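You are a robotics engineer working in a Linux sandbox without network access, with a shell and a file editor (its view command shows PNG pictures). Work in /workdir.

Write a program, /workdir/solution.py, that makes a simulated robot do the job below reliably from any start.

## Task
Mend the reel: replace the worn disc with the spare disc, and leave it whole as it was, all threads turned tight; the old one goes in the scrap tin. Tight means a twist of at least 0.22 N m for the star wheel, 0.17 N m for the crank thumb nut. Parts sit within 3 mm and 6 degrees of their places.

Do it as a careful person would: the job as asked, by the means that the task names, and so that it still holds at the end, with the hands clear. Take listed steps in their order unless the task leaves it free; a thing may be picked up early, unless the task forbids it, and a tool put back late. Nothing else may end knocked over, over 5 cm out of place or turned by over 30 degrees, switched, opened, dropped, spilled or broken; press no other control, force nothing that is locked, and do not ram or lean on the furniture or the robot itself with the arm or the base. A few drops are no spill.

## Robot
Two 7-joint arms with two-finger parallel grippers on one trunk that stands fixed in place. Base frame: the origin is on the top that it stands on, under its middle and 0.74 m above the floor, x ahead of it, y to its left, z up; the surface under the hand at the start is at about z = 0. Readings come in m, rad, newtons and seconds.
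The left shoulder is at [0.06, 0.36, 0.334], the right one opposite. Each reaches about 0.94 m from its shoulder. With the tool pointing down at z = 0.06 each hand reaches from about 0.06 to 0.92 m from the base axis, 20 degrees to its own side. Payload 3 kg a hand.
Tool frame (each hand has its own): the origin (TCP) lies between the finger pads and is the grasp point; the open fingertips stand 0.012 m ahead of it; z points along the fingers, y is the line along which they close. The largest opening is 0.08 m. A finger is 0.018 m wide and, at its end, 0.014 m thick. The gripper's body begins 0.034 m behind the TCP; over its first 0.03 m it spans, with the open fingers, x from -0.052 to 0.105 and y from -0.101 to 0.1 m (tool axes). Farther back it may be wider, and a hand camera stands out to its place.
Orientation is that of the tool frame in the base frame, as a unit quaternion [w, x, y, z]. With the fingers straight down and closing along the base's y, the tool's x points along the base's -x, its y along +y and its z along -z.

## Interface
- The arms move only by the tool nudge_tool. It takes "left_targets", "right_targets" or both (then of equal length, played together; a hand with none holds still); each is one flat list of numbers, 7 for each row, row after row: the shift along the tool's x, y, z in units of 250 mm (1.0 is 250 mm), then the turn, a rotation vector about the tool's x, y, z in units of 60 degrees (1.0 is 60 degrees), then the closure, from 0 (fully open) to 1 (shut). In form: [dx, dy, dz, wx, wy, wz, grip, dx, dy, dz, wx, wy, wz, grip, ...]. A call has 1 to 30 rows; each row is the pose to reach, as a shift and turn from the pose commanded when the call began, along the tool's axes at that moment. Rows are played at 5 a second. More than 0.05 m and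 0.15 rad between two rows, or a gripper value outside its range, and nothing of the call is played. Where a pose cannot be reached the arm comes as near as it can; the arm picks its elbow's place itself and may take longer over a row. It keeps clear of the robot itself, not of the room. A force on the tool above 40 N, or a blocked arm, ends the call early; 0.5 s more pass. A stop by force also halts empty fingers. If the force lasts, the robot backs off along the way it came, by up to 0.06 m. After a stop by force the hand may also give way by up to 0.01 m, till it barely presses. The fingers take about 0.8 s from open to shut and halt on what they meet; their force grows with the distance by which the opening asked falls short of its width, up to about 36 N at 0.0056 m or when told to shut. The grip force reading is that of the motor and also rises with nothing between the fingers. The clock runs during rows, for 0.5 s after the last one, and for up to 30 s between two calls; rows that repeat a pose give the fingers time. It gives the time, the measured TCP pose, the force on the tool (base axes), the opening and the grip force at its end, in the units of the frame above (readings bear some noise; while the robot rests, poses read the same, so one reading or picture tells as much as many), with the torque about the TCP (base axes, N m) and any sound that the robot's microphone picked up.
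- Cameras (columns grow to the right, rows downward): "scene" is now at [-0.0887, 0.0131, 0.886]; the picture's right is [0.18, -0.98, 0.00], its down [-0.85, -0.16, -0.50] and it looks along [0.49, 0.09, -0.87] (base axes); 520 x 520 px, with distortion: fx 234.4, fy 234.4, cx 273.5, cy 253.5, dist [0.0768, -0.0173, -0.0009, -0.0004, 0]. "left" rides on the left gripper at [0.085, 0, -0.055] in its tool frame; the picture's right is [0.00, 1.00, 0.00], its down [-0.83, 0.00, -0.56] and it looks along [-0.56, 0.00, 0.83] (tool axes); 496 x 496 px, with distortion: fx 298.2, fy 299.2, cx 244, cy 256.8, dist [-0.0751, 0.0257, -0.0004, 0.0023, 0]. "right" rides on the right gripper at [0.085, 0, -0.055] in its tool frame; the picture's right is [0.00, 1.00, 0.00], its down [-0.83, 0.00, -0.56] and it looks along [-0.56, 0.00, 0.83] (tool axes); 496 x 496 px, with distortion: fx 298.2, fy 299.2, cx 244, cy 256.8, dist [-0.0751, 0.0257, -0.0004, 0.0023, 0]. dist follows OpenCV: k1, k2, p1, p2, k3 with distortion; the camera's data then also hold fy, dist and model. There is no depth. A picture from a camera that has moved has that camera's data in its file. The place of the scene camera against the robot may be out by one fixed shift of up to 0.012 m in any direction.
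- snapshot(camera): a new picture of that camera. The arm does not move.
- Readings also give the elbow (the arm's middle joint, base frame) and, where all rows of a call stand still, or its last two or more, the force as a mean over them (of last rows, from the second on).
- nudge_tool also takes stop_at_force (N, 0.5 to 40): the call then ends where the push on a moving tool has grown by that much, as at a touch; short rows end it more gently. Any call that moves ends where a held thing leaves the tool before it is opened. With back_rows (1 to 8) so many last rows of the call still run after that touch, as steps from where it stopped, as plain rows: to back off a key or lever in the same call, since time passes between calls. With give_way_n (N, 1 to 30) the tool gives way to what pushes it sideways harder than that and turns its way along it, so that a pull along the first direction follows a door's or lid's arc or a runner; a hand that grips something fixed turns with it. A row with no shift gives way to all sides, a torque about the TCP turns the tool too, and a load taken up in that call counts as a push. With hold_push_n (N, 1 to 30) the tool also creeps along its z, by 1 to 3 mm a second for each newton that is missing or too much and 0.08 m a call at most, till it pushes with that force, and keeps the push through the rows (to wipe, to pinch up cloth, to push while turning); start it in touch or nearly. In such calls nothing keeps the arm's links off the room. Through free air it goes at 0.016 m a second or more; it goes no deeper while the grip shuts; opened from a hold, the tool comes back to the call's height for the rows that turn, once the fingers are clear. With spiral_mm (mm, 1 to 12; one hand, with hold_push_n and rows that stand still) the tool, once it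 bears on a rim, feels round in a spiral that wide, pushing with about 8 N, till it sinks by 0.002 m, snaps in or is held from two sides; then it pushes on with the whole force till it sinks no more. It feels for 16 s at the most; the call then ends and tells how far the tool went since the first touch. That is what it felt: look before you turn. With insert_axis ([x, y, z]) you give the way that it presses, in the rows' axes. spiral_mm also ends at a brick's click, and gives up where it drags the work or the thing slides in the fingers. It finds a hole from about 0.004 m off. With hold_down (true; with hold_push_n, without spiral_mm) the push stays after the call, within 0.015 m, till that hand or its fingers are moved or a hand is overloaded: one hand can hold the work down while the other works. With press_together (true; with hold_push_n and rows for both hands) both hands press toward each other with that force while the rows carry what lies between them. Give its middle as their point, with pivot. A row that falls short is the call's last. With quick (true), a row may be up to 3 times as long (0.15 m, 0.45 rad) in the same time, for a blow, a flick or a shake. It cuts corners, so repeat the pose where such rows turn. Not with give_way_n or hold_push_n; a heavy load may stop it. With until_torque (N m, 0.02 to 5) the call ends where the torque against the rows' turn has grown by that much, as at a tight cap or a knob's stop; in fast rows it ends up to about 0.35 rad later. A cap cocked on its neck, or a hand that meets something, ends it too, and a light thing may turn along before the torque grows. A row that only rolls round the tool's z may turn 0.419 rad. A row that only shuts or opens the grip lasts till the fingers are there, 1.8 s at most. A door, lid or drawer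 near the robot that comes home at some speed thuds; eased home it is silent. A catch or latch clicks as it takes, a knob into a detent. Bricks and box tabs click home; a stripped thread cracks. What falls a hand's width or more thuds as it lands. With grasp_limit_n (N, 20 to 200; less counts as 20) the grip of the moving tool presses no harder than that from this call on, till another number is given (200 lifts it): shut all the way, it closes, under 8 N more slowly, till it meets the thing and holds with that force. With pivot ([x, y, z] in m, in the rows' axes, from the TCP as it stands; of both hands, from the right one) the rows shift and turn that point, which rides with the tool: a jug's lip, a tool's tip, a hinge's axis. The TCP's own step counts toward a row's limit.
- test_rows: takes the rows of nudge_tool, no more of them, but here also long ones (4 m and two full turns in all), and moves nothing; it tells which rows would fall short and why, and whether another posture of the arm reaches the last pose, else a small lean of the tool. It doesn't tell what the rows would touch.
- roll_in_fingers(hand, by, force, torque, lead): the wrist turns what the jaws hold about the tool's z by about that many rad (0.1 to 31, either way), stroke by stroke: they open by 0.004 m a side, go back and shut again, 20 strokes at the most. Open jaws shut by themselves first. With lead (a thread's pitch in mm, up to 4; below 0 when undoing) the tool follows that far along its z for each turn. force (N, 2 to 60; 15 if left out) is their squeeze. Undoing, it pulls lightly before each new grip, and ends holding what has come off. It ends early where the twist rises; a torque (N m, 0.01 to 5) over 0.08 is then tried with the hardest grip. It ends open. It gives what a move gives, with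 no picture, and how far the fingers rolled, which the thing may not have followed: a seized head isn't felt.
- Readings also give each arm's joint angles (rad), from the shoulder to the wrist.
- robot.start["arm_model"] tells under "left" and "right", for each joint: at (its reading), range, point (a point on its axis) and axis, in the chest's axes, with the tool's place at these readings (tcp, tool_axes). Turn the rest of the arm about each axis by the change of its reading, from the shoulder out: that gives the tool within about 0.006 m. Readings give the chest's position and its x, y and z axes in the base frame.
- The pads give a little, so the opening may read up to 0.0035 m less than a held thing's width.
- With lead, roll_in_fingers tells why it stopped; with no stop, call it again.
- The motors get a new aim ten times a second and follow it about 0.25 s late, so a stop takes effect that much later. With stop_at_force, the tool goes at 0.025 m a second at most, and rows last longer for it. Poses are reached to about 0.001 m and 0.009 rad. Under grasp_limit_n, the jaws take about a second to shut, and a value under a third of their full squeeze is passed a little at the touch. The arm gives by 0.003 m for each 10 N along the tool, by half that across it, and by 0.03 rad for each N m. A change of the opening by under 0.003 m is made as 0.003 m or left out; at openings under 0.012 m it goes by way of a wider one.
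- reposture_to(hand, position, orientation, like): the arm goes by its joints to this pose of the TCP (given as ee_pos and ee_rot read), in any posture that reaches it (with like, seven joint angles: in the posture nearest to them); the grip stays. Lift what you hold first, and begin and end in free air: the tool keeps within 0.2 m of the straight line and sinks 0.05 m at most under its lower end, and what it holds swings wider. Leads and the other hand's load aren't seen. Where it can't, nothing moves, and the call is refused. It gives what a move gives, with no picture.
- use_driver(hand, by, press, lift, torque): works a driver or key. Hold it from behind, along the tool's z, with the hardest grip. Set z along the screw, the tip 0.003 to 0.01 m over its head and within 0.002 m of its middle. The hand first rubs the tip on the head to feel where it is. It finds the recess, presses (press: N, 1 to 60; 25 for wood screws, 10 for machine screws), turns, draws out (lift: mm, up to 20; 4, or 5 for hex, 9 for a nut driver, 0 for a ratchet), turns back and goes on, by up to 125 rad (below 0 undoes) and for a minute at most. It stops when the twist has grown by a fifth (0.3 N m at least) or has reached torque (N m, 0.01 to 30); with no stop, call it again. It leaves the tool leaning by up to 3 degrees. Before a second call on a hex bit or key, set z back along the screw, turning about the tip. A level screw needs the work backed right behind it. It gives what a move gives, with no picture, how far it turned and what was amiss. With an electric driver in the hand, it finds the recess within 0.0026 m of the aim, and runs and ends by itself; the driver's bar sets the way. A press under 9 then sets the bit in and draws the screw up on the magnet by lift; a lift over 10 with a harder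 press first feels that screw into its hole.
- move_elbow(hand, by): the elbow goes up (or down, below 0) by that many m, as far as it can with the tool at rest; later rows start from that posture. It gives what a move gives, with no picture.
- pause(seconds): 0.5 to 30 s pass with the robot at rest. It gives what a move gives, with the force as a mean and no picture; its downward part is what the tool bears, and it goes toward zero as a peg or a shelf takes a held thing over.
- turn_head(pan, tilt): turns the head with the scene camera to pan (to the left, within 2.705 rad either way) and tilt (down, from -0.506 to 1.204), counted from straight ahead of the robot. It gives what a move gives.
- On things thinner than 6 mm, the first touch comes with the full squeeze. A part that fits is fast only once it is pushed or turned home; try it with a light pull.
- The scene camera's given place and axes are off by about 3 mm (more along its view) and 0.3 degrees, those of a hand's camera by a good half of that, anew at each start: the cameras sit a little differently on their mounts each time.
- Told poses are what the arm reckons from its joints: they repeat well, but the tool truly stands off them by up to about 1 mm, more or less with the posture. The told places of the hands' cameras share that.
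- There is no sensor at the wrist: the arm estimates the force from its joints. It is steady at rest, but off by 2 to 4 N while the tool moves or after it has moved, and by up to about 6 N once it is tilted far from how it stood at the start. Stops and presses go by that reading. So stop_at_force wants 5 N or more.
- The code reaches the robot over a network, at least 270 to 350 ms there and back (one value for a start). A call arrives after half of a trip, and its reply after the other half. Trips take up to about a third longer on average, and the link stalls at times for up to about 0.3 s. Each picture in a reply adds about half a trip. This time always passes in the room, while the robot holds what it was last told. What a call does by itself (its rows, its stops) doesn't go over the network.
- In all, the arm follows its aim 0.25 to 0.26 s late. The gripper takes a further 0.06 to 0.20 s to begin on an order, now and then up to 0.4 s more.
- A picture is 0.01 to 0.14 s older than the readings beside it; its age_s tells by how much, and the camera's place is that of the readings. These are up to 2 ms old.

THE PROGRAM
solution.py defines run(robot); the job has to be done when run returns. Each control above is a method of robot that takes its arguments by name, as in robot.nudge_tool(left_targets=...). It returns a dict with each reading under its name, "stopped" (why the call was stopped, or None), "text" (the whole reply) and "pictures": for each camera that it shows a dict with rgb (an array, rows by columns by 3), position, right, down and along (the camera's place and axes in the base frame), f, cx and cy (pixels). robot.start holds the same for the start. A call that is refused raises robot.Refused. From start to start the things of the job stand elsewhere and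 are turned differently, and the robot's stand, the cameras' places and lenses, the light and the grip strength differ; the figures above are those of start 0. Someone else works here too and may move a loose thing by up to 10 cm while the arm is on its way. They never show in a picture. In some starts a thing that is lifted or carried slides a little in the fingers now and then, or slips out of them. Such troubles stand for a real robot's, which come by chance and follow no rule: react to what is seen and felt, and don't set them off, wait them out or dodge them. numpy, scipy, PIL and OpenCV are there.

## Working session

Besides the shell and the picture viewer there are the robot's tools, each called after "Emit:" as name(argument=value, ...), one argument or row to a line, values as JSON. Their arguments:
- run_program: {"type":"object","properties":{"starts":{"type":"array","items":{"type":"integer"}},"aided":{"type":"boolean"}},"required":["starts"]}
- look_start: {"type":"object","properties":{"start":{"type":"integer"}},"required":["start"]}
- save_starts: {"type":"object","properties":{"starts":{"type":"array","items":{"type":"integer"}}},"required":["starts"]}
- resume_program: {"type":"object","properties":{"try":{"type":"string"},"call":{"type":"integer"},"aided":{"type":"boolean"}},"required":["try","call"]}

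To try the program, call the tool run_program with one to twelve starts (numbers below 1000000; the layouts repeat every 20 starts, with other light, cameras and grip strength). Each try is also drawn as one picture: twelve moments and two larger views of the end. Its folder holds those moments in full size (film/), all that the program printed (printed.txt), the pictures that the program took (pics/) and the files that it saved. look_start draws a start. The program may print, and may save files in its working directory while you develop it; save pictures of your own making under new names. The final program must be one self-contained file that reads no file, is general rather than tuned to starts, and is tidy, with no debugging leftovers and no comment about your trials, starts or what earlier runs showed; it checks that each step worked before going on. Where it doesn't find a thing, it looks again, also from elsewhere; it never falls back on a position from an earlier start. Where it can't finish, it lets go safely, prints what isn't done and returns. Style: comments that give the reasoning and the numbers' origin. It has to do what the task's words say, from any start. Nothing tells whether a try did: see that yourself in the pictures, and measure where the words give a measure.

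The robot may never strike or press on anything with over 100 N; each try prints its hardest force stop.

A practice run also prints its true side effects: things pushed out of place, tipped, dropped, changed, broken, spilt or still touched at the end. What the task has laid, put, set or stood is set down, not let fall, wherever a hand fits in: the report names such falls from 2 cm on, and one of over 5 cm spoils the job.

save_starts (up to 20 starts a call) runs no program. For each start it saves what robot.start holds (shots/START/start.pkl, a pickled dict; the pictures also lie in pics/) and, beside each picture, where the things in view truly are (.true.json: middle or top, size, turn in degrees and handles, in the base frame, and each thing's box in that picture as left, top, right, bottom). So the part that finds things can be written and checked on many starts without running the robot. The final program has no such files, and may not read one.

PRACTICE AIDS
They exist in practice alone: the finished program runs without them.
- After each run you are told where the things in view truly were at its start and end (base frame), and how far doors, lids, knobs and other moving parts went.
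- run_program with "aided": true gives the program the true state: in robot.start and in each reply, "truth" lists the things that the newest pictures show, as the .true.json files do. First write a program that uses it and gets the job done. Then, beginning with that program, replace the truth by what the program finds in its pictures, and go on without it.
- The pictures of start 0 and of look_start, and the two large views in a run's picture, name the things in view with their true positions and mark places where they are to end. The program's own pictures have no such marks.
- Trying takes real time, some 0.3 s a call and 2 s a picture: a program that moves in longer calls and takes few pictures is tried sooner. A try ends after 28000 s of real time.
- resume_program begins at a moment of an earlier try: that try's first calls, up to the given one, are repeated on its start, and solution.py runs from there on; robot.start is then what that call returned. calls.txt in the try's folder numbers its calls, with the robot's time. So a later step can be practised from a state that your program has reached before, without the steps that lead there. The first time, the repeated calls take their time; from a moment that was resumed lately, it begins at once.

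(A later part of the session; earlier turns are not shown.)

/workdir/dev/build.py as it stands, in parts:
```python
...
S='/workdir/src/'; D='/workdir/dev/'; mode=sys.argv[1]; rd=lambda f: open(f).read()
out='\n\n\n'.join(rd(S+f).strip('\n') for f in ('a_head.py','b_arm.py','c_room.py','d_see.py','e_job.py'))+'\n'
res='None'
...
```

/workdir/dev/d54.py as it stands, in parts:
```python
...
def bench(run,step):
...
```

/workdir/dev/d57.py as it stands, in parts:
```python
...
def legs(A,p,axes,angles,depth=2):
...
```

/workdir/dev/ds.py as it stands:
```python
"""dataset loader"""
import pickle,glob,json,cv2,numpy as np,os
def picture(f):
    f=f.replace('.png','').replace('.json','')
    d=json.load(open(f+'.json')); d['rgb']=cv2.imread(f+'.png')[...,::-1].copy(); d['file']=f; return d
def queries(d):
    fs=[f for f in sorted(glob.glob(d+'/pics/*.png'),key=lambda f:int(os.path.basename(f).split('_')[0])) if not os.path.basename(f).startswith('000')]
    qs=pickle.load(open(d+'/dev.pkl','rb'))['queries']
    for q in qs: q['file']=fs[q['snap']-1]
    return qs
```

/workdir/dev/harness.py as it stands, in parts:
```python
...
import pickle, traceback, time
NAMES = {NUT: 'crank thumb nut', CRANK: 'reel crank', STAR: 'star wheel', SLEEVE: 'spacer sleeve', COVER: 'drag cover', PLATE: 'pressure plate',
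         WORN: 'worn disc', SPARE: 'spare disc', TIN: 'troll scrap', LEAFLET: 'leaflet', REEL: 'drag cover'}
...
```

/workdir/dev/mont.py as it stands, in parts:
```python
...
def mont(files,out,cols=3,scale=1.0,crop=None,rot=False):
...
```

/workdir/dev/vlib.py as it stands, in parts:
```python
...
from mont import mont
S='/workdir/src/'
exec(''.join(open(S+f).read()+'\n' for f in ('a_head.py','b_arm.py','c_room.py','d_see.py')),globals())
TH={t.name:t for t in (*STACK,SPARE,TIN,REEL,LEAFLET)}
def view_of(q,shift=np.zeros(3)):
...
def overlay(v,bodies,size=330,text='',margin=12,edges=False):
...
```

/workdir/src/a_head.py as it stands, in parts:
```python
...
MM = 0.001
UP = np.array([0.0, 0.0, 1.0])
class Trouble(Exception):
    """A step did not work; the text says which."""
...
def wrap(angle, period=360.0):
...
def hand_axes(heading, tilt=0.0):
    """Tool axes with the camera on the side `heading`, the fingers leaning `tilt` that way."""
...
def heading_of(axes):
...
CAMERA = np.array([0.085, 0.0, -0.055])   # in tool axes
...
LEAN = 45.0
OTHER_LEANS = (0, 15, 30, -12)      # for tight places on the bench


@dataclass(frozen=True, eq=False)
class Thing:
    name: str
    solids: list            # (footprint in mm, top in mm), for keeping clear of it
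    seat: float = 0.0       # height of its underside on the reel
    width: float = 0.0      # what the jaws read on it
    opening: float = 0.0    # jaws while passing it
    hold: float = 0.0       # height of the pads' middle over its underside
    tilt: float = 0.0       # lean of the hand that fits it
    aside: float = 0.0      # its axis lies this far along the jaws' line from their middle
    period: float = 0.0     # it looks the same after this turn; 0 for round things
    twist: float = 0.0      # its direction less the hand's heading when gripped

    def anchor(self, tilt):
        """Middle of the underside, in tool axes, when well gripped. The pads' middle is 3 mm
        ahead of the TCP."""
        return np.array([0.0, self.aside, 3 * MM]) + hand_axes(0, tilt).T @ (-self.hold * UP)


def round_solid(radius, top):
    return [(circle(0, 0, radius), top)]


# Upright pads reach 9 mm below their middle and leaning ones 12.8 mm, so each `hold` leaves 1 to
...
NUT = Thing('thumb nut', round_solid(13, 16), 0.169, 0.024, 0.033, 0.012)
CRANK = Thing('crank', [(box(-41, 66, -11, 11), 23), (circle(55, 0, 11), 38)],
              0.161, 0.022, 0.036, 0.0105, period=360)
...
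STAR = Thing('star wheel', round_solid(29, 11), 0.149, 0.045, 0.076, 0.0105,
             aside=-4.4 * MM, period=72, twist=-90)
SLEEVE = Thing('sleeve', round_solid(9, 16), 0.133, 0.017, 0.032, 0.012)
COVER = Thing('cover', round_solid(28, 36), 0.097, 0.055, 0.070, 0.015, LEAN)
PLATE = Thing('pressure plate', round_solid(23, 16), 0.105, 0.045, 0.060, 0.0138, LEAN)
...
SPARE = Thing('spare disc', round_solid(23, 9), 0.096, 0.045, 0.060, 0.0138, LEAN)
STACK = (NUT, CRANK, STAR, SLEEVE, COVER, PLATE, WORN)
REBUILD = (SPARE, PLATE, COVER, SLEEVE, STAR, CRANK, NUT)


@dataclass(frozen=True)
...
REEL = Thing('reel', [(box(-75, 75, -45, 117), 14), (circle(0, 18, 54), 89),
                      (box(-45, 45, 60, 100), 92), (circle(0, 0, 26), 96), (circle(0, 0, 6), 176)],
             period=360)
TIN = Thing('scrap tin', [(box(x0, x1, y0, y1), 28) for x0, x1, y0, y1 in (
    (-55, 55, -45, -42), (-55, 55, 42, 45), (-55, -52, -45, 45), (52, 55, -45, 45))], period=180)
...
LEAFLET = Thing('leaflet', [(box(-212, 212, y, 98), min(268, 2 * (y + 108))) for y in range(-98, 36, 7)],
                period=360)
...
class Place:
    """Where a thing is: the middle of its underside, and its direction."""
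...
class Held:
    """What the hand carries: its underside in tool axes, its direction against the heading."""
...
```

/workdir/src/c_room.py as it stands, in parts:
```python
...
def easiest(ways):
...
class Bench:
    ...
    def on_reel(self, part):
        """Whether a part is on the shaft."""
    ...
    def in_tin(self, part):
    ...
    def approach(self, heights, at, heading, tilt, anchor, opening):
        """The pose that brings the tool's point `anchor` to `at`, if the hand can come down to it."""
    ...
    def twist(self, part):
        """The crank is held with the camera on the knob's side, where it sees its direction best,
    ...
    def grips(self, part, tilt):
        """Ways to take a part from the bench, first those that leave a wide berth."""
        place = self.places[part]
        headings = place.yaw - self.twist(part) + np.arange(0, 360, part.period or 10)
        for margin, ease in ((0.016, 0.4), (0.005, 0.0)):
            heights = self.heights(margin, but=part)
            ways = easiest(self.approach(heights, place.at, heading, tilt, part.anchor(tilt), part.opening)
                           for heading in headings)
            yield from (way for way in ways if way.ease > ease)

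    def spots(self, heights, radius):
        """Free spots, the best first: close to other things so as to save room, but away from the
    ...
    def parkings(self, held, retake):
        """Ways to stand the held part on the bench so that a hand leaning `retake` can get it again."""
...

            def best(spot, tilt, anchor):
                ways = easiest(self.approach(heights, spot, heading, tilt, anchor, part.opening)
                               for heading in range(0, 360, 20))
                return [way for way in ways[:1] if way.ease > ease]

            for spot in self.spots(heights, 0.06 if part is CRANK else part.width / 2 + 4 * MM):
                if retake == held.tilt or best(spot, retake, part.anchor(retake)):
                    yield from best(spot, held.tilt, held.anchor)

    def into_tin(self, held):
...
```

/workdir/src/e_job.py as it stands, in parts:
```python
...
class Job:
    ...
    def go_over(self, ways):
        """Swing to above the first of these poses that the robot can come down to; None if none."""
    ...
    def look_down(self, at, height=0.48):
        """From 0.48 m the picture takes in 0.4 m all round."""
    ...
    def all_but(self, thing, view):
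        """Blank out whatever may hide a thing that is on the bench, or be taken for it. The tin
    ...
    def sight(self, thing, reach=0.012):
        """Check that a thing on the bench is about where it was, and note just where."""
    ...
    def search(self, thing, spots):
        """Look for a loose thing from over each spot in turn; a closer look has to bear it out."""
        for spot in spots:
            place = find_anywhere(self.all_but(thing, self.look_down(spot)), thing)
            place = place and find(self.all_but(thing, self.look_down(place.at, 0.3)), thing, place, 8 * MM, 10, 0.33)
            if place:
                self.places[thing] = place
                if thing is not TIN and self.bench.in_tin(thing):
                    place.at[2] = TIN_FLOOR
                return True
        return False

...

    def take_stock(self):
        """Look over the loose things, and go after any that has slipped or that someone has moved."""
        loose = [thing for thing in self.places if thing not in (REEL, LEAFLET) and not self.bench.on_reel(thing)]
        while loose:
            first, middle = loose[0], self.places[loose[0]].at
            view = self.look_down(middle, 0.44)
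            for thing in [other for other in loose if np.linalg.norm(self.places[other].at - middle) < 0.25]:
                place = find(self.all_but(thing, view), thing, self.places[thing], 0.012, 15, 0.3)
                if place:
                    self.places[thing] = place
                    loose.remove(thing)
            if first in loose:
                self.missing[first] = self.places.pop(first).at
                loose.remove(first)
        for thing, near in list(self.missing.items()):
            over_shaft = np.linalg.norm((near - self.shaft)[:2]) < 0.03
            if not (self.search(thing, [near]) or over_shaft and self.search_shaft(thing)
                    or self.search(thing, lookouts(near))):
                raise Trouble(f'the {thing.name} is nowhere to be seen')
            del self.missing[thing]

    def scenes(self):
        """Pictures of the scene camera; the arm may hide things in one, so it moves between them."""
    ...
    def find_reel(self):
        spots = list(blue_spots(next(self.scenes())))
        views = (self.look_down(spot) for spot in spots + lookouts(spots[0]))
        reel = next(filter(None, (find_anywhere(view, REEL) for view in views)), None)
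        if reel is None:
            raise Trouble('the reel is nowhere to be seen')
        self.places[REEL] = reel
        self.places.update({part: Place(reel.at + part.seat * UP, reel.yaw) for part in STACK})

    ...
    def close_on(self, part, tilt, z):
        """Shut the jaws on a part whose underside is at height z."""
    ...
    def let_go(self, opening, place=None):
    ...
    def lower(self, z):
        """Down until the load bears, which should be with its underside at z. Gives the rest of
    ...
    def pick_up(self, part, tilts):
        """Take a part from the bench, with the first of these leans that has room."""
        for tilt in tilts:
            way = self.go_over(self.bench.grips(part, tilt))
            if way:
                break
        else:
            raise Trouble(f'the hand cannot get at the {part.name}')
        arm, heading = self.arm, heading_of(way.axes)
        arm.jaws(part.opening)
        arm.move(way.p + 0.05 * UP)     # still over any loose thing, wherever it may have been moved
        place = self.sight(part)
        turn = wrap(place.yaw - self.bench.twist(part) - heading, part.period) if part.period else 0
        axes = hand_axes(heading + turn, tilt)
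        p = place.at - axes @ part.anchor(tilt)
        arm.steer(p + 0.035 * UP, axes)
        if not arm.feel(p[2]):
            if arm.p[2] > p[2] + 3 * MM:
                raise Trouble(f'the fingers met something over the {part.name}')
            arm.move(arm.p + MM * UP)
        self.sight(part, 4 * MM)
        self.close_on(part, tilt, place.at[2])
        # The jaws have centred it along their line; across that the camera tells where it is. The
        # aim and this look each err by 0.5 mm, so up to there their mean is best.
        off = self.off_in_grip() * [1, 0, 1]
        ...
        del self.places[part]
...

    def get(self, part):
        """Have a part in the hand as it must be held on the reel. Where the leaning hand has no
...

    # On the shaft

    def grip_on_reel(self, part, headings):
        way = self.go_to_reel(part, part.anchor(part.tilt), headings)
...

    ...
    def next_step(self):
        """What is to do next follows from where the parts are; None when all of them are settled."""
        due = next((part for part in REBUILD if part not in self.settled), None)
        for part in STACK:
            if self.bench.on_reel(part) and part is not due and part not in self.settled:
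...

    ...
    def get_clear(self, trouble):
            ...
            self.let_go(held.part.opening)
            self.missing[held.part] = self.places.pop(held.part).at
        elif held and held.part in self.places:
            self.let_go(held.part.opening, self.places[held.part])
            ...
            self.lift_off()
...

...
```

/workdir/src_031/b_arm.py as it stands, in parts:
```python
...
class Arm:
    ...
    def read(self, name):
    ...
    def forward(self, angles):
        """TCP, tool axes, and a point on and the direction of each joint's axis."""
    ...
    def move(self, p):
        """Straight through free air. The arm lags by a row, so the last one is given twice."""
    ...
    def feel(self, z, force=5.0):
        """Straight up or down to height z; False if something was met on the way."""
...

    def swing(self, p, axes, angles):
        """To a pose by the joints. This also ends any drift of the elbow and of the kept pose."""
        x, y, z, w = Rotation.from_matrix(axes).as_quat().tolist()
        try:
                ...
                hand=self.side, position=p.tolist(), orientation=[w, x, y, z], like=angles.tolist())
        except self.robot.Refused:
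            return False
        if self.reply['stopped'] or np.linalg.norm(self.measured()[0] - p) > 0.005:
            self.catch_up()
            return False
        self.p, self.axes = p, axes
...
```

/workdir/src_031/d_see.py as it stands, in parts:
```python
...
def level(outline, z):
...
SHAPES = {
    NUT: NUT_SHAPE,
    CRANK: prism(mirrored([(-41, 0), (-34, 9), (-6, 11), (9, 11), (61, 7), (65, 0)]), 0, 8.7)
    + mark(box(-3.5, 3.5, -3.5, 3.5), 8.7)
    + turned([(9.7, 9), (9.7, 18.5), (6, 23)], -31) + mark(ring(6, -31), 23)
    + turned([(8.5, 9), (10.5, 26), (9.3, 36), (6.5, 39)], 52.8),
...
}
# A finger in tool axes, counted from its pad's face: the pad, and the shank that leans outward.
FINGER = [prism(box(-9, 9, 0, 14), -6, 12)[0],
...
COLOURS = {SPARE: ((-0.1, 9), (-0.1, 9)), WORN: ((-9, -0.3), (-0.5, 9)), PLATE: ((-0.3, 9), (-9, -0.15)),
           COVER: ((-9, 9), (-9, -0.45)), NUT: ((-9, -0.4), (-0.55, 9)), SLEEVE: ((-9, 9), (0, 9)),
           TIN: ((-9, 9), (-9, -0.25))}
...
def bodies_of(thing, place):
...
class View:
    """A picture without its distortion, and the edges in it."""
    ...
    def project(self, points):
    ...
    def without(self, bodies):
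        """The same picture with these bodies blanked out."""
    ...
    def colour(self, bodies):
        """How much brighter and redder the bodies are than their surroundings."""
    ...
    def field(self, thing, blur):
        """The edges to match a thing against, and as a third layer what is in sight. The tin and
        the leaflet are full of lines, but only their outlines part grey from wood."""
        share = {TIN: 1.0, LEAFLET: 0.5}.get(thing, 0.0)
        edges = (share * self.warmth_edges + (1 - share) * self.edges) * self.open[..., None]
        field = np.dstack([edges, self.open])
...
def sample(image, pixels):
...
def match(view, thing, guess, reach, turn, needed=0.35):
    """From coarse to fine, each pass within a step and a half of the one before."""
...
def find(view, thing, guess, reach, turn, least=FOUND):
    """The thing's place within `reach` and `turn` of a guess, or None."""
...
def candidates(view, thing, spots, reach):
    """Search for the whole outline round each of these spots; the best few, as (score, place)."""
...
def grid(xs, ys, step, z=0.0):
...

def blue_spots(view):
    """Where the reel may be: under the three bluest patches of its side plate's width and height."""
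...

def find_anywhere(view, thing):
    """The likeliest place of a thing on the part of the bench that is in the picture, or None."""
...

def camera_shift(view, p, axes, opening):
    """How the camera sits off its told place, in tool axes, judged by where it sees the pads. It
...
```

```bash
cd /workdir; cp -r src src_033; python - <<'EOF'
import re
def sub(f,a,b,n=1):
    s=open('/workdir/src/'+f).read(); assert s.count(a)==n,(f,a,s.count(a)); open('/workdir/src/'+f,'w').write(s.replace(a,b))
# ---- head
sub('a_head.py','''OTHER_LEANS = (0, 15, 30, -12)      # for tight places on the bench
''','''OTHER_LEANS = (0, 15, 30, -12)      # for tight places on the bench
BACK_LEAN = -25.0   # the other way round, this leaves the camera 11 mm over the bench
''')
sub('a_head.py','''    twist: float = 0.0      # its direction less the hand's heading when gripped

''','''    twist: float = 0.0      # its direction less the hand's heading when gripped
    upright: object = None  # if this is a part that lies on its side: the part as it should stand

    @property
    def radius(self):
        return max(np.linalg.norm(outline, axis=1).max() for outline, _ in self.solids) * MM

    def grip_period(self, tilt):
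        """The turn from one grip to the next. Just to move a thing, the hand may face either way."""
        return self.period if tilt == self.tilt else self.period / 2

''')
# ---- arm
sub('b_arm.py','''    def swing(self, p, axes, angles):
        """To a pose by the joints. This also ends any drift of the elbow and of the kept pose."""
''','''    def swing(self, p, axes, angles, halvings=2):
        """To a pose by the joints. This also ends any drift of the elbow and of the kept pose. Where
        the robot refuses a wide swing, the same way is gone in shorter legs."""
''')
sub('b_arm.py','''        except self.robot.Refused:
            return False
''','''        except self.robot.Refused:
            half = (self.read('joint angles') + angles) / 2
            return (halvings > 0 and self.swing(*self.forward(half)[:2], half, halvings - 1)
                    and self.swing(p, axes, angles, halvings - 1))
''')
# ---- room
sub('c_room.py','np.arange(0, 360, part.period or 10)','np.arange(0, 360, part.grip_period(tilt) or 10)')
sub('c_room.py','''            def best(spot, tilt, anchor):
                ways = easiest(self.approach(heights, spot, heading, tilt, anchor, part.opening)
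                               for heading in range(0, 360, 20))
                return [way for way in ways[:1] if way.ease > ease]

            for spot in self.spots(heights, 0.06 if part is CRANK else part.width / 2 + 4 * MM):
                if retake == held.tilt or best(spot, retake, part.anchor(retake)):
                    yield from best(spot, held.tilt, held.anchor)
''','''            def ways(spot, headings, tilt, anchor):
                return [way for way in easiest(self.approach(heights, spot, heading, tilt, anchor, part.opening)
                                               for heading in headings) if way.ease > ease]

            for spot in self.spots(heights, min(part.radius + 3 * MM, 0.06 if part is CRANK else 1)):
                headings = range(0, 360, 20)
                if retake != held.tilt:
                    again = ways(spot, headings, retake, part.anchor(retake))
                    if part.period or not again:
                        headings = [heading_of(way.axes) + self.twist(part) - held.twist for way in again]
                yield from ways(spot, headings, held.tilt, held.anchor)[:1]
''')
# ---- see
sub('d_see.py','''# A finger in tool axes, counted''','''

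def fallen(part, grip, width, side=1, period=360):
    """A part that lies on its side, as a thing of its own. The origin is under the point `grip` on
    the axis of a round stretch, `width` across, and x points to the part's top."""
    axes = np.array([[0, side, 0], [0, 0, side], [1, 0, 0]])
    shape = [(body - grip) @ axes + width / 2 * UP for body in SHAPES[part] if np.ptp(body[:, 2])]
    footprint = cv2.convexHull(np.vstack(shape)[:, :2].astype(np.float32))[:, 0] / MM
    thing = Thing(f'fallen {part.name}', [(footprint, width / MM)], width=width, opening=width + 0.015,
                  hold=max(width / 2, PLATE.hold), tilt=LEAN, period=period, twist=180, upright=part)
    SHAPES[thing] = shape
    return thing


# The parts that can come to rest on their sides. The crank has two sides and is taken by its knob.
FALLEN = [fallen(NUT, 0.008 * UP, 0.025), fallen(SLEEVE, 0.008 * UP, 0.017, period=180),
          fallen(COVER, 0.013 * UP, 0.055),
          *(fallen(CRANK, np.array([0.0528, 0, 0.026]), 0.021, side) for side in (1, -1))]
# A finger in tool axes, counted''')
EOF
cd dev; cat > v15.py <<'EOF'
from vlib import *
np.set_printoptions(suppress=True,precision=3)
ims=[]
for d,th,part,n in(('033_start51','sleeve',SLEEVE,4),('033_start49','crank',CRANK,4),('031_start41','crank',CRANK,4)):
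    seen=set(); k=0; Q=[q for q in queries('/workdir/data/'+d) if q['thing']==th and q['true'] and q['true'][0][2]<0.001 and q['true'][0][2]!=0]
    Q.sort(key=lambda q:np.linalg.norm(q['hand'][0]+q['hand'][1]@CAMERA-q['true'][0]))
    for q in Q:
        key=tuple((q['hand'][0]*50).round())
        if key in seen: continue
        seen.add(key); v=view_of(q,q['shift']); c=v.project(q['true'][0]+[0,0,0.01])
        if not(0<c[0]<496 and 0<c[1]<496): continue
        v=v.without(b for nme,(a,y) in q['places'].items() if nme not in(th,'scrap tin') for b in bodies_of(TH[nme],Place(a,y)))
        res=[(*candidates(v,pose,[q['true'][0]*[1,1,0]],max(0.012,part.radius))[0],pose) for pose in [part]+[f for f in FALLEN if f.upright is part]]
        s,pl,pose=max(res,key=lambda r:r[0]); print(d,q['snap'],'%.2f'%np.linalg.norm(v.eye-q['true'][0]),[round(r[0],2) for r in res],pl,np.round(v.colour(bodies_of(pose,pl)),2))
        ims.append(overlay(v,bodies_of(pose,pl),300,f"{d[-2:]} {q['snap']} {s:.2f}")); k+=1
        if k==n: break
mont(ims,'/workdir/pics/m.png',4,1.0)
EOF
time python v15.py
```

```text
033_start51 49 0.49 [0.15, 0.21] Place(at=array([ 0.526, -0.17 ,  0.   ]), yaw=np.float64(-86.7926264777559)) [-0.23 -0.03]
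033_start51 21 0.50 [0.2, 0.34] Place(at=array([ 0.53 , -0.152,  0.   ]), yaw=np.float64(-78.40168533622264)) [-0.17  0.18]
033_start51 74 0.51 [0.15, 0.28] Place(at=array([ 0.527, -0.172,  0.   ]), yaw=np.float64(6.0)) [-0.27 -0.01]
033_start51 67 0.54 [0.06, 0.13] Place(at=array([ 0.526, -0.17 ,  0.   ]), yaw=np.float64(-80.60823390091326)) [-0.14 -0.02]
033_start49 16 0.30 [0.2, 0.46, 0.59] Place(at=array([ 0.406, -0.02 ,  0.   ]), yaw=np.float64(-143.26286983499296)) [ 0.31 -0.19]
033_start49 48 0.30 [0.21, 0.43, 0.55] Place(at=array([ 0.406, -0.02 ,  0.   ]), yaw=np.float64(-143.3747092548719)) [ 0.32 -0.2 ]
033_start49 67 0.30 [0.27, 0.3, 0.45] Place(at=array([ 0.406, -0.02 ,  0.   ]), yaw=np.float64(-143.42680198628065)) [ 0.23 -0.18]
033_start49 110 0.31 [0.26, 0.29, 0.48] Place(at=array([ 0.406, -0.02 ,  0.   ]), yaw=np.float64(-143.3863945079411)) [ 0.23 -0.18]
031_start41 114 0.30 [0.27, 0.4, 0.63] Place(at=array([ 0.266, -0.114,  0.   ]), yaw=np.float64(-36.69902912621359)) [ 0.3  -0.25]
031_start41 117 0.30 [0.22, 0.46, 0.62] Place(at=array([ 0.266, -0.113,  0.   ]), yaw=np.float64(-36.69902912621359)) [ 0.29 -0.24]
031_start41 98 0.48 [0.25, 0.46, 0.63] Place(at=array([ 0.266, -0.115,  0.   ]), yaw=np.float64(-37.21328592456287)) [ 0.2  -0.25]
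031_start41 112 0.49 [0.24, 0.4, 0.62] Place(at=array([ 0.265, -0.115,  0.   ]), yaw=np.float64(-36.748362746213076)) [ 0.24 -0.27]
real	1m48.591s
user	1m34.472s
sys	0m17.318s
```

View /workdir/pics/m.png

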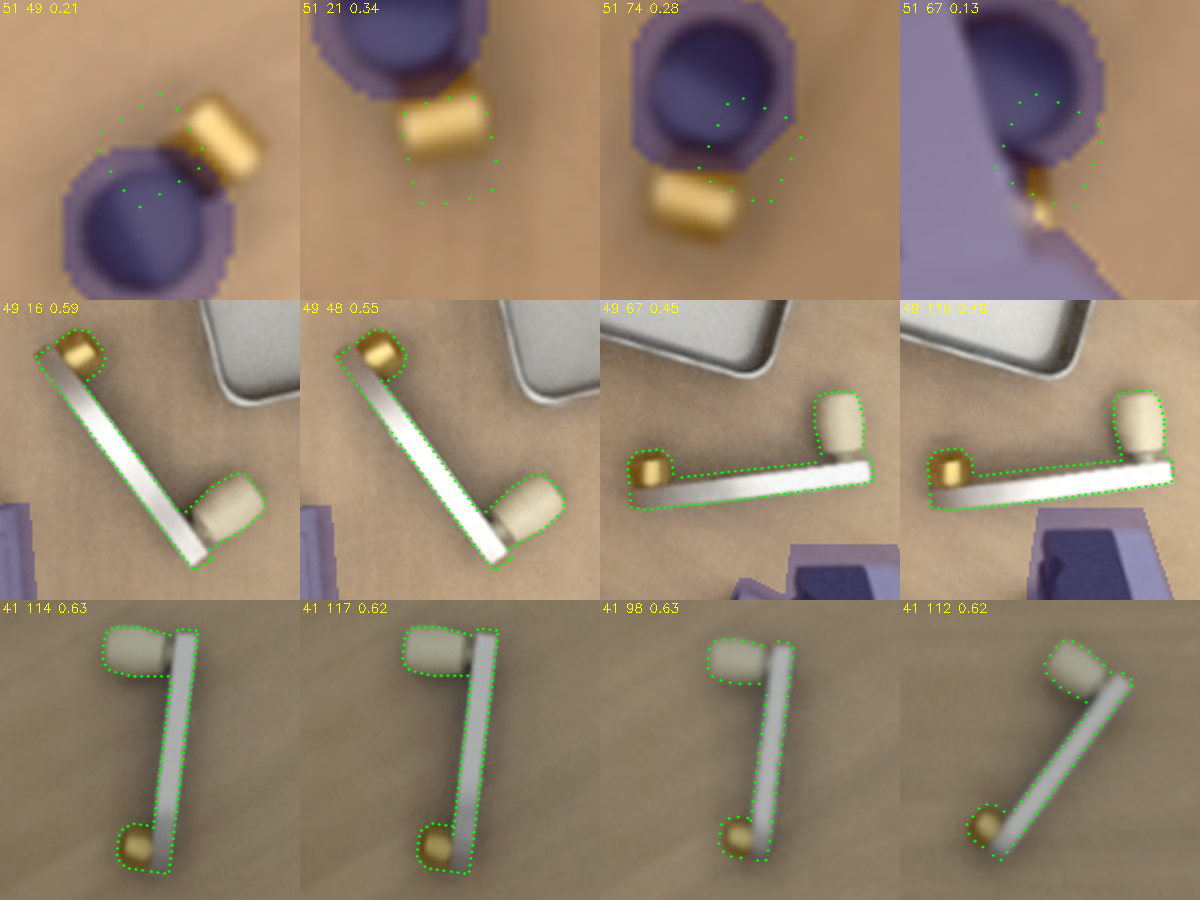

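```bash
cd /workdir/dev; cat > v16.py <<'EOF'
from vlib import *
np.set_printoptions(suppress=True,precision=2)
ims=[]; LS=[f for f in FALLEN if f.upright is SLEEVE][0]
def fld(share):
    def field(self,thing,blur):
        edges=(share*self.warmth_edges+(1-share)*self.edges)*self.open[...,None]; f=np.dstack([edges,self.open]); return cv2.GaussianBlur(f,(0,0),blur) if blur else f
    return field
for d in sorted(glob.glob('/workdir/data/03*')):
    seen=set(); k=0
    for q in queries(d):
        t=q['truth'].get('spacer sleeve')
        if not t or t['centre'][2]>0.02 or q['snap'] in seen or not q['file'].endswith('right.png'): continue
        seen.add(q['snap']); at=np.r_[t['centre'][:2],0]; eye=q['hand'][0]+q['hand'][1]@CAMERA
        if eye[2]<0.25 or np.linalg.norm((eye-at)[:2])>0.6*eye[2] : continue
        v=view_of(q,q['shift']); c=v.project(at+[0,0,0.01])
        if not(20<c[0]<476 and 20<c[1]<476) or not v.open[int(c[1]),int(c[0])]: continue
        v=v.without(b for nme,(a,y) in q['places'].items() if nme not in('sleeve','scrap tin') for b in bodies_of(TH[nme],Place(a,y)))
        if not v.open[int(c[1]),int(c[0])]: continue
        out=[]
        for share in(0,0.5,1):
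            View.field=fld(share)
            for pose in(SLEEVE,LS):
                s,pl=candidates(v,pose,[at],0.012)[0]; out.append('%.2f/%.0f'%(s,np.linalg.norm(pl.at-at)*1e3))
        print(d[-2:],q['snap'],'%.2f'%np.linalg.norm(eye-at),'tilt',t.get('tilt'),out,np.round(v.colour(bodies_of(LS if t.get('tilt') else SLEEVE,Place(at,pl.yaw))),2))
        r=16; M=np.array([[75/r,0,75-75/r*c[0]],[0,75/r,75-75/r*c[1]]]); w=np.clip((v.warmth-np.median(v.warmth))*200+100,0,255).astype(np.uint8)
        im=np.hstack([cv2.warpAffine(x,M,(150,150),flags=cv2.INTER_CUBIC) for x in(v.rgb[...,::-1].copy(),np.dstack([w]*3))]); cv2.putText(im,f"{d[-2:]} {q['snap']}",(2,12),0,0.45,(0,255,255),1); ims.append(im); k+=1
        if k==3: break
mont(ims[:32],'/workdir/pics/m.png',4,1.0)
EOF
time python v16.py
```

```text
41 21 0.34 tilt 0 ['0.51/1', '0.37/1', '0.53/1', '0.47/1', '0.57/1', '0.57/1'] [-0.33  0.35]
41 23 0.34 tilt 0 ['0.52/1', '0.39/1', '0.54/1', '0.47/1', '0.56/1', '0.55/1'] [-0.3   0.36]
41 35 0.34 tilt 0 ['0.49/1', '0.38/1', '0.53/1', '0.47/1', '0.57/1', '0.57/1'] [-0.33  0.36]
55 19 0.37 tilt 0 ['0.54/1', '0.38/0', '0.53/1', '0.45/1', '0.52/1', '0.52/1'] [-0.49  0.41]
55 23 0.39 tilt 0 ['0.50/1', '0.37/0', '0.50/1', '0.43/1', '0.49/1', '0.50/1'] [-0.43  0.38]
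55 36 0.37 tilt 0 ['0.55/1', '0.39/1', '0.54/1', '0.45/1', '0.55/1', '0.53/0'] [-0.46  0.41]
43 32 0.36 tilt 0 ['0.39/1', '0.31/1', '0.36/1', '0.32/1', '0.35/0', '0.39/0'] [-0.4   0.41]
43 37 0.36 tilt 0 ['0.36/1', '0.29/1', '0.34/0', '0.31/0', '0.32/0', '0.37/0'] [-0.39  0.42]
43 42 0.36 tilt 0 ['0.57/1', '0.45/0', '0.53/0', '0.46/0', '0.50/0', '0.51/1'] [-0.24  0.38]
46 28 0.44 tilt 0 ['0.35/1', '0.19/7', '0.31/1', '0.21/5', '0.34/3', '0.34/5'] [-0.03  0.17]
46 29 0.47 tilt 0 ['0.34/1', '0.23/5', '0.34/1', '0.25/1', '0.37/0', '0.35/1'] [-0.1   0.26]
46 30 0.51 tilt 0 ['0.31/2', '0.24/3', '0.32/2', '0.26/1', '0.35/1', '0.35/1'] [-0.11  0.25]
47 19 0.37 tilt 0 ['0.55/1', '0.46/1', '0.53/1', '0.46/1', '0.50/1', '0.47/1'] [-0.52  0.36]
47 21 0.35 tilt 0 ['0.53/1', '0.45/1', '0.52/1', '0.46/1', '0.51/1', '0.47/1'] [-0.54  0.39]
47 23 0.35 tilt 0 ['0.51/1', '0.43/1', '0.50/1', '0.45/1', '0.51/1', '0.47/1'] [-0.53  0.38]
51 19 0.44 tilt 90 ['0.17/10', '0.26/11', '0.13/3', '0.26/1', '0.18/3', '0.38/1'] [-0.22  0.28]
51 20 0.48 tilt 90 ['0.14/12', '0.24/12', '0.15/1', '0.26/2', '0.19/1', '0.39/2'] [-0.11  0.27]
51 21 0.50 tilt 90 ['0.20/8', '0.34/8', '0.18/7', '0.24/1', '0.17/8', '0.35/1'] [-0.18  0.24]
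54 19 0.35 tilt 0 ['0.57/1', '0.40/1', '0.52/1', '0.42/1', '0.49/1', '0.49/0'] [-0.33  0.37]
54 21 0.38 tilt 0 ['0.51/1', '0.36/1', '0.47/1', '0.38/1', '0.45/0', '0.46/0'] [-0.24  0.32]
54 23 0.35 tilt 0 ['0.57/1', '0.41/1', '0.52/1', '0.42/1', '0.49/0', '0.50/0'] [-0.29  0.36]
61 20 0.33 tilt 0 ['0.41/2', '0.30/3', '0.38/2', '0.33/1', '0.38/1', '0.44/1'] [0.   0.28]
61 22 0.32 tilt 0 ['0.47/2', '0.34/3', '0.43/2', '0.35/1', '0.42/1', '0.43/1'] [0.02 0.29]
61 24 0.32 tilt 0 ['0.45/2', '0.31/2', '0.43/2', '0.36/1', '0.44/2', '0.47/1'] [0.01 0.28]
real	0m4.528s
user	0m4.343s
sys	0m0.171s
```

View /workdir/pics/m.png

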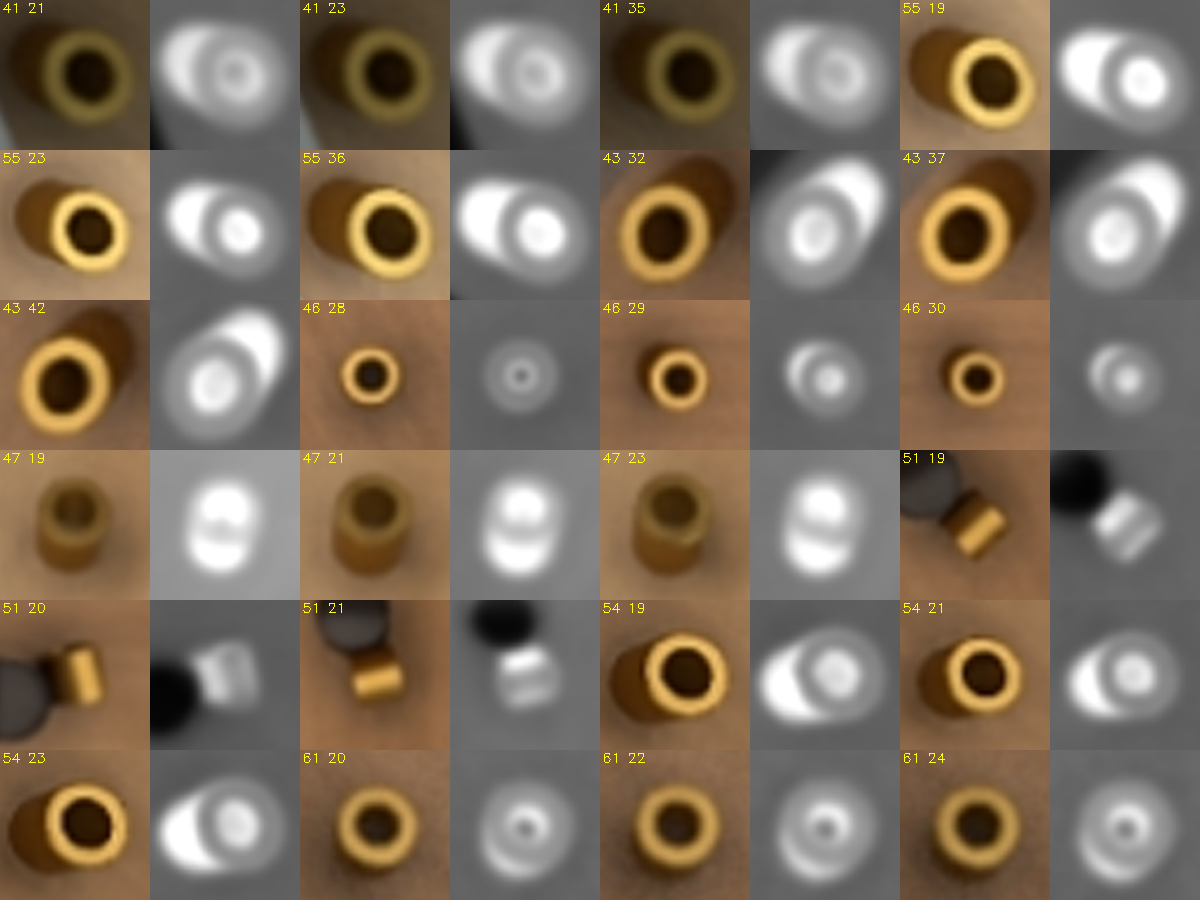

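```bash
cd /workdir; python - <<'EOF'
def sub(f,a,b,n=1):
    s=open('/workdir/src/'+f).read(); assert s.count(a)==n,(f,a,s.count(a)); open('/workdir/src/'+f,'w').write(s.replace(a,b))
sub('d_see.py','''FALLEN = [fallen(NUT, 0.008 * UP, 0.025), fallen(SLEEVE, 0.008 * UP, 0.017, period=180),
          fallen(COVER, 0.013 * UP, 0.055),
          *(fallen(CRANK, np.array([0.0528, 0, 0.026]), 0.021, side) for side in (1, -1))]
''','''FALLEN_SLEEVE = fallen(SLEEVE, 0.008 * UP, 0.017, period=180)
FALLEN = [FALLEN_SLEEVE, fallen(NUT, 0.008 * UP, 0.025), fallen(COVER, 0.013 * UP, 0.055),
          *(fallen(CRANK, np.array([0.0528, 0, 0.026]), 0.021, side) for side in (1, -1))]
# The sleeve is as long as it is thick; only the gleam along it tells which way it lies.
SHAPES[FALLEN_SLEEVE] += [level(np.array([(-6, y), (6, y)]), 17.2) for y in (-2.5, 2.5)]
# Some things are full of lines, but only their outlines part grey or brass from wood. This is the
# weight that edges in colour get for them against edges in brightness.
BY_COLOUR = {TIN: 1.0, LEAFLET: 0.5, FALLEN_SLEEVE: 0.7}
''')
sub('d_see.py','''        """The edges to match a thing against, and as a third layer what is in sight. The tin and
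        the leaflet are full of lines, but only their outlines part grey from wood."""
        share = {TIN: 1.0, LEAFLET: 0.5}.get(thing, 0.0)
''','''        """The edges to match a thing against, and as a third layer what is in sight."""
        share = BY_COLOUR.get(thing, 0.0)
''')
s=open('/workdir/src/d_see.py').read()
a=s.index('def find_anywhere'); b=s.index('def camera_shift')
s=s[:a]+'''def likeliest(view, thing, spots, reach, least):
    """The best fit of a thing round these spots, standing or fallen, as (pose, place); or None."""
    fits = [(score, pose, place) for pose in (thing, *(lying for lying in FALLEN if lying.upright is thing))
            for score, place in candidates(view, pose, spots, reach) if score > least]
    for _, pose, place in sorted(fits, key=itemgetter(0), reverse=True):
        if all(low < value < high for (low, high), value in
               zip(COLOURS.get(thing, ()), view.colour(bodies_of(pose, place)))):
            return pose, place
    return None


def find_anywhere(view, thing):
    """The likeliest place of a thing on the part of the bench that is in the picture, or None."""
    if thing is REEL:
        spots, reach = blue_spots(view), 0.04
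    elif thing is LEAFLET:
        spots, reach = grid((0.25, 0.9), (-0.4, 0.45), 0.2), 0.1
    else:   # up to 37 degrees from straight down, where little is hidden
        spots, reach = grid((0.12, 0.97), (-0.42, 0.45), 0.06), 0.03
        spots = spots[np.linalg.norm((spots - view.eye)[:, :2], axis=1) < 0.75 * view.eye[2]]
    # Somewhere in a whole picture a plain outline scores up to 0.37 by chance, an intricate one 0.2.
    # The sleeve's is faint from afar, but nothing else has its colour.
    fit = likeliest(view, thing, spots, reach, 0.28 if thing in (REEL, CRANK, STAR, SLEEVE) else 0.38)
    return fit and fit[1]


'''+s[b:]
open('/workdir/src/d_see.py','w').write(s)
sub('d_see.py','SLEEVE: ((-9, 9), (0, 9))','SLEEVE: ((-9, 9), (0.1, 9))')
sub('e_job.py','''        for spot in spots:
            place = find_anywhere(self.all_but(thing, self.look_down(spot)), thing)
            place = place and find(self.all_but(thing, self.look_down(place.at, 0.3)), thing, place, 8 * MM, 10, 0.33)
            if place:
                self.places[thing] = place
''','''        far, near = (0.3, 0.2) if thing in SMALL else (0.48, 0.3)
        for spot in spots:
            rough = find_anywhere(self.all_but(thing, self.look_down(spot, far)), thing)
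            fit = rough and likeliest(self.all_but(thing, self.look_down(rough.at, near)), thing, [rough.at],
                                      0.06 if thing is CRANK else 0.012, 0.33)
            if fit:
                pose, place = fit
                self.places[pose] = place
''')
sub('e_job.py','''                if thing is not TIN and self.bench.in_tin(thing):''','''                if thing is not TIN and self.bench.in_tin(pose):''')
sub('e_job.py','''    def take_stock(self):
        """Look over the loose things, and go after any that has slipped or that someone has moved."""
        loose = [thing for thing in self.places if thing not in (REEL, LEAFLET) and not self.bench.on_reel(thing)]
''','''    def lose(self, thing):
        self.missing[thing.upright or thing] = self.places.pop(thing).at

    def take_stock(self):
        """Look over the loose things, and go after any that has slipped or that someone has moved."""
        loose = [thing for thing in self.places if thing not in (REEL, LEAFLET) and not self.bench.on_reel(thing)]
''')
sub('e_job.py','''                self.missing[first] = self.places.pop(first).at
''','''                self.lose(first)
''')
sub('e_job.py','''            self.missing[held.part] = self.places.pop(held.part).at
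''','''            self.lose(held.part)
''')
sub('e_job.py','''        turn = wrap(place.yaw - self.bench.twist(part) - heading, part.period) if part.period else 0
        axes = hand_axes(heading + turn, tilt)
''','''        if part.period:
            heading += wrap(place.yaw - self.bench.twist(part) - heading, part.grip_period(tilt))
        axes = hand_axes(heading, tilt)
''')
sub('e_job.py','''        self.close_on(part, tilt, place.at[2])
        # The jaws''','''        self.close_on(part, tilt, place.at[2])
        self.held.twist = place.yaw - heading
        # The jaws''')
sub('e_job.py','''    # On the shaft

''','''    def stand_up(self, lying):
        """Take a fallen part with the hand leaning one way and put it down leaning the other way.
        That leaves it some 20 degrees off upright, and it tips onto its foot by itself."""
        self.get(lying)
        way = self.go_over(self.bench.parkings(Held(lying, lying.anchor(BACK_LEAN), lying.twist, BACK_LEAN), BACK_LEAN))
        if way is None:
            raise Trouble(f'there is no room to stand up the {lying.upright.name}')
        self.arm.move(way.p + 0.06 * UP)
        self.lower(-0.02)
        self.let_go(lying.opening)
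        self.lose(lying)
        self.arm.feel(self.arm.p[2] + 0.05, 8)
        self.take_stock()

    # On the shaft

''')
sub('e_job.py','''        due = next((part for part in REBUILD if part not in self.settled), None)
''','''        for lying in FALLEN:
            if lying in self.places:
                return self.stand_up, lying
        due = next((part for part in REBUILD if part not in self.settled), None)
''')
sub('a_head.py','''REBUILD = (SPARE, PLATE, COVER, SLEEVE, STAR, CRANK, NUT)
''','''REBUILD = (SPARE, PLATE, COVER, SLEEVE, STAR, CRANK, NUT)
SMALL = (NUT, SLEEVE)
''')
EOF
cd dev; cat > v17.py <<'EOF'
from vlib import *
import time
np.set_printoptions(suppress=True,precision=3)
for d in ('033_start51','033_start46'):
    seen=set()
    for q in queries('/workdir/data/'+d):
        t=q['truth'].get('spacer sleeve')
        if not t or t['centre'][2]>0.02 or q['snap'] in seen or not q['file'].endswith('right.png'): continue
        seen.add(q['snap']); at=np.r_[t['centre'][:2],0]; eye=q['hand'][0]+q['hand'][1]@CAMERA
        if eye[2]<0.4 or np.linalg.norm((eye-at)[:2])>0.6*eye[2] or len(seen)>25: continue
        v=view_of(q,q['shift']); v=v.without(b for nme,(a,y) in q['places'].items() if nme not in('sleeve','scrap tin') for b in bodies_of(TH[nme],Place(a,y)))
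        t0=time.time(); pl=find_anywhere(v,SLEEVE)
        print(d,q['snap'],t['yaw'],pl and ((pl.at-at)*1e3).round(),'%.1fs'%(time.time()-t0),[(round(s,2),round(p.yaw)) for pose,y in((SLEEVE,0),(FALLEN_SLEEVE,t['yaw']),(FALLEN_SLEEVE,t['yaw']+90)) for s,p in [match(v,pose,Place(at,y),0.004,15,0.9)]])
EOF
python v17.py
```

```text
033_start51 19 -76.0 None 1.0s [(0.11, 0), (0.1, -83), (0.34, 11)]
033_start51 20 -76.0 None 0.7s [(0.12, 0), (0.17, -13), (0.27, 11)]
033_start51 21 -76.0 None 1.0s [(0.2, 0), (0.19, -140), (0.32, 17)]
033_start51 22 -76.0 None 1.0s [(0.14, 0), (0.2, -138), (0.29, 17)]
033_start51 23 -76.0 None 0.9s [(0.13, 0), (0.14, -13), (0.3, 17)]
033_start51 27 -76.0 None 0.8s [(0.21, 0), (0.19, -7), (0.34, 14)]
033_start51 28 -76.0 None 0.8s [(0.04, 0), (0.16, -41), (0.16, -40)]
033_start51 32 -76.0 None 1.0s [(0.1, 0), (0.11, -81), (0.31, 14)]
033_start51 33 -76.0 None 0.8s [(0.12, 0), (0.14, -13), (0.27, 14)]
033_start51 34 -76.0 None 1.0s [(0.18, 0), (0.16, -140), (0.27, 17)]
033_start51 35 -76.0 None 1.0s [(0.13, 0), (0.2, -141), (0.29, 18)]
033_start51 36 -76.0 None 0.9s [(0.13, 0), (0.12, -13), (0.31, 17)]
033_start51 40 -76.0 None 0.8s [(0.18, 0), (0.16, -7), (0.33, 14)]
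033_start51 41 -76.0 None 0.8s [(0.07, 0), (0.08, -61), (0.06, 40)]
033_start51 45 -76.0 None 1.0s [(0.11, 0), (0.1, -91), (0.33, 11)]
033_start51 46 -76.0 None 0.8s [(0.1, 0), (0.15, -13), (0.29, 14)]
033_start51 47 -76.0 None 1.1s [(0.16, 0), (0.16, -12), (0.3, 14)]
033_start51 48 -76.0 None 1.0s [(0.12, 0), (0.21, -141), (0.31, 18)]
033_start51 49 -76.0 None 0.9s [(0.12, 0), (0.15, -139), (0.3, 17)]
033_start46 28 -37.0 [-0. -1.  0.] 1.0s [(0.35, 0), (0.17, -31), (0.18, 82)]
033_start46 29 -37.0 [ 1. -0.  0.] 0.8s [(0.34, 0), (0.21, 12), (0.2, 83)]
033_start46 30 -37.0 [ 2. -0.  0.] 0.8s [(0.31, 0), (0.2, 1), (0.2, 90)]
```

```bash
cd /workdir; python - <<'EOF'
def sub(f,a,b,n=1):
    s=open('/workdir/src/'+f).read(); assert s.count(a)==n,(f,a,s.count(a)); open('/workdir/src/'+f,'w').write(s.replace(a,b))
s=open('/workdir/src/d_see.py').read()
a=s.index('def blue_spots'); b=s.index('def likeliest')
s=s[:a]+'''def tinted_spots(view, thing):
    """Where the reel or the sleeve may be: under the three patches that are most like the one's blue
    side plate or the other's brass, in colour, width and height."""
    tint, cells, height = {REEL: (-1, 12, 0.089), SLEEVE: (1, 3, 0.012)}[thing]
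    spots = grid((0.14, 0.9375), (-0.45, 0.46), 0.005, height).reshape(160, -1, 3)
    pixels = view.project(spots)
    likeness = tint * (sample(view.warmth, pixels) - np.median(view.warmth)) * sample(view.open, pixels)
    likeness = cv2.blur(likeness, (cells, cells))
    for _ in range(3):
        best = spots.reshape(-1, 3)[likeness.argmax()]
        yield best * [1, 1, 0]
        likeness[np.linalg.norm(spots - best, axis=2) < 0.01 * cells] = -1


'''+s[b:]
open('/workdir/src/d_see.py','w').write(s)
sub('d_see.py','''    if thing is REEL:
        spots, reach = blue_spots(view), 0.04
''','''    if thing in (REEL, SLEEVE):
        spots, reach = list(tinted_spots(view, thing)), min(thing.radius, 0.04)
''')
sub('d_see.py','''    # The sleeve's is faint from afar, but nothing else has its colour.
    fit = likeliest(view, thing, spots, reach, 0.28 if thing in (REEL, CRANK, STAR, SLEEVE) else 0.38)
''','''    # The sleeve's is faint from afar, but little else has its colour.
    least = {REEL: 0.28, CRANK: 0.28, STAR: 0.28, SLEEVE: 0.22}.get(thing, 0.38)
    fit = likeliest(view, thing, spots, reach, least)
''')
sub('e_job.py','list(blue_spots(next(self.scenes())))','list(tinted_spots(next(self.scenes()), REEL))')
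EOF
cd dev; python v17.py
```

```text
033_start51 19 -76.0 [0. 1. 0.] 0.2s [(0.11, 0), (0.1, -83), (0.34, 11)]
033_start51 20 -76.0 [ 0. -0.  0.] 0.1s [(0.12, 0), (0.17, -13), (0.27, 11)]
033_start51 21 -76.0 None 0.1s [(0.2, 0), (0.19, -140), (0.32, 17)]
033_start51 22 -76.0 [-0.  3.  0.] 0.1s [(0.14, 0), (0.2, -138), (0.29, 17)]
033_start51 23 -76.0 None 0.1s [(0.13, 0), (0.14, -13), (0.3, 17)]
033_start51 27 -76.0 [-0.  1.  0.] 0.1s [(0.21, 0), (0.19, -7), (0.34, 14)]
033_start51 28 -76.0 None 0.1s [(0.04, 0), (0.16, -41), (0.16, -40)]
033_start51 32 -76.0 [-0.  1.  0.] 0.2s [(0.1, 0), (0.11, -81), (0.31, 14)]
033_start51 33 -76.0 [ 0. -0.  0.] 0.1s [(0.12, 0), (0.14, -13), (0.27, 14)]
033_start51 34 -76.0 None 0.1s [(0.18, 0), (0.16, -140), (0.27, 17)]
033_start51 35 -76.0 [-1.  4.  0.] 0.1s [(0.13, 0), (0.2, -141), (0.29, 18)]
033_start51 36 -76.0 None 0.2s [(0.13, 0), (0.12, -13), (0.31, 17)]
033_start51 40 -76.0 [0. 0. 0.] 0.1s [(0.18, 0), (0.16, -7), (0.33, 14)]
033_start51 41 -76.0 None 0.1s [(0.07, 0), (0.08, -61), (0.06, 40)]
033_start51 45 -76.0 [-0.  2.  0.] 0.1s [(0.11, 0), (0.1, -91), (0.33, 11)]
033_start51 46 -76.0 [-0. -0.  0.] 0.1s [(0.1, 0), (0.15, -13), (0.29, 14)]
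033_start51 47 -76.0 None 0.1s [(0.16, 0), (0.16, -12), (0.3, 14)]
033_start51 48 -76.0 [-1.  3.  0.] 0.1s [(0.12, 0), (0.21, -141), (0.31, 18)]
033_start51 49 -76.0 [-1.  1.  0.] 0.1s [(0.12, 0), (0.15, -139), (0.3, 17)]
033_start46 28 -37.0 [-0. -1.  0.] 0.1s [(0.35, 0), (0.17, -31), (0.18, 82)]
033_start46 29 -37.0 [1. 0. 0.] 0.1s [(0.34, 0), (0.21, 12), (0.2, 83)]
033_start46 30 -37.0 [2. 0. 0.] 0.1s [(0.31, 0), (0.2, 1), (0.2, 90)]
```

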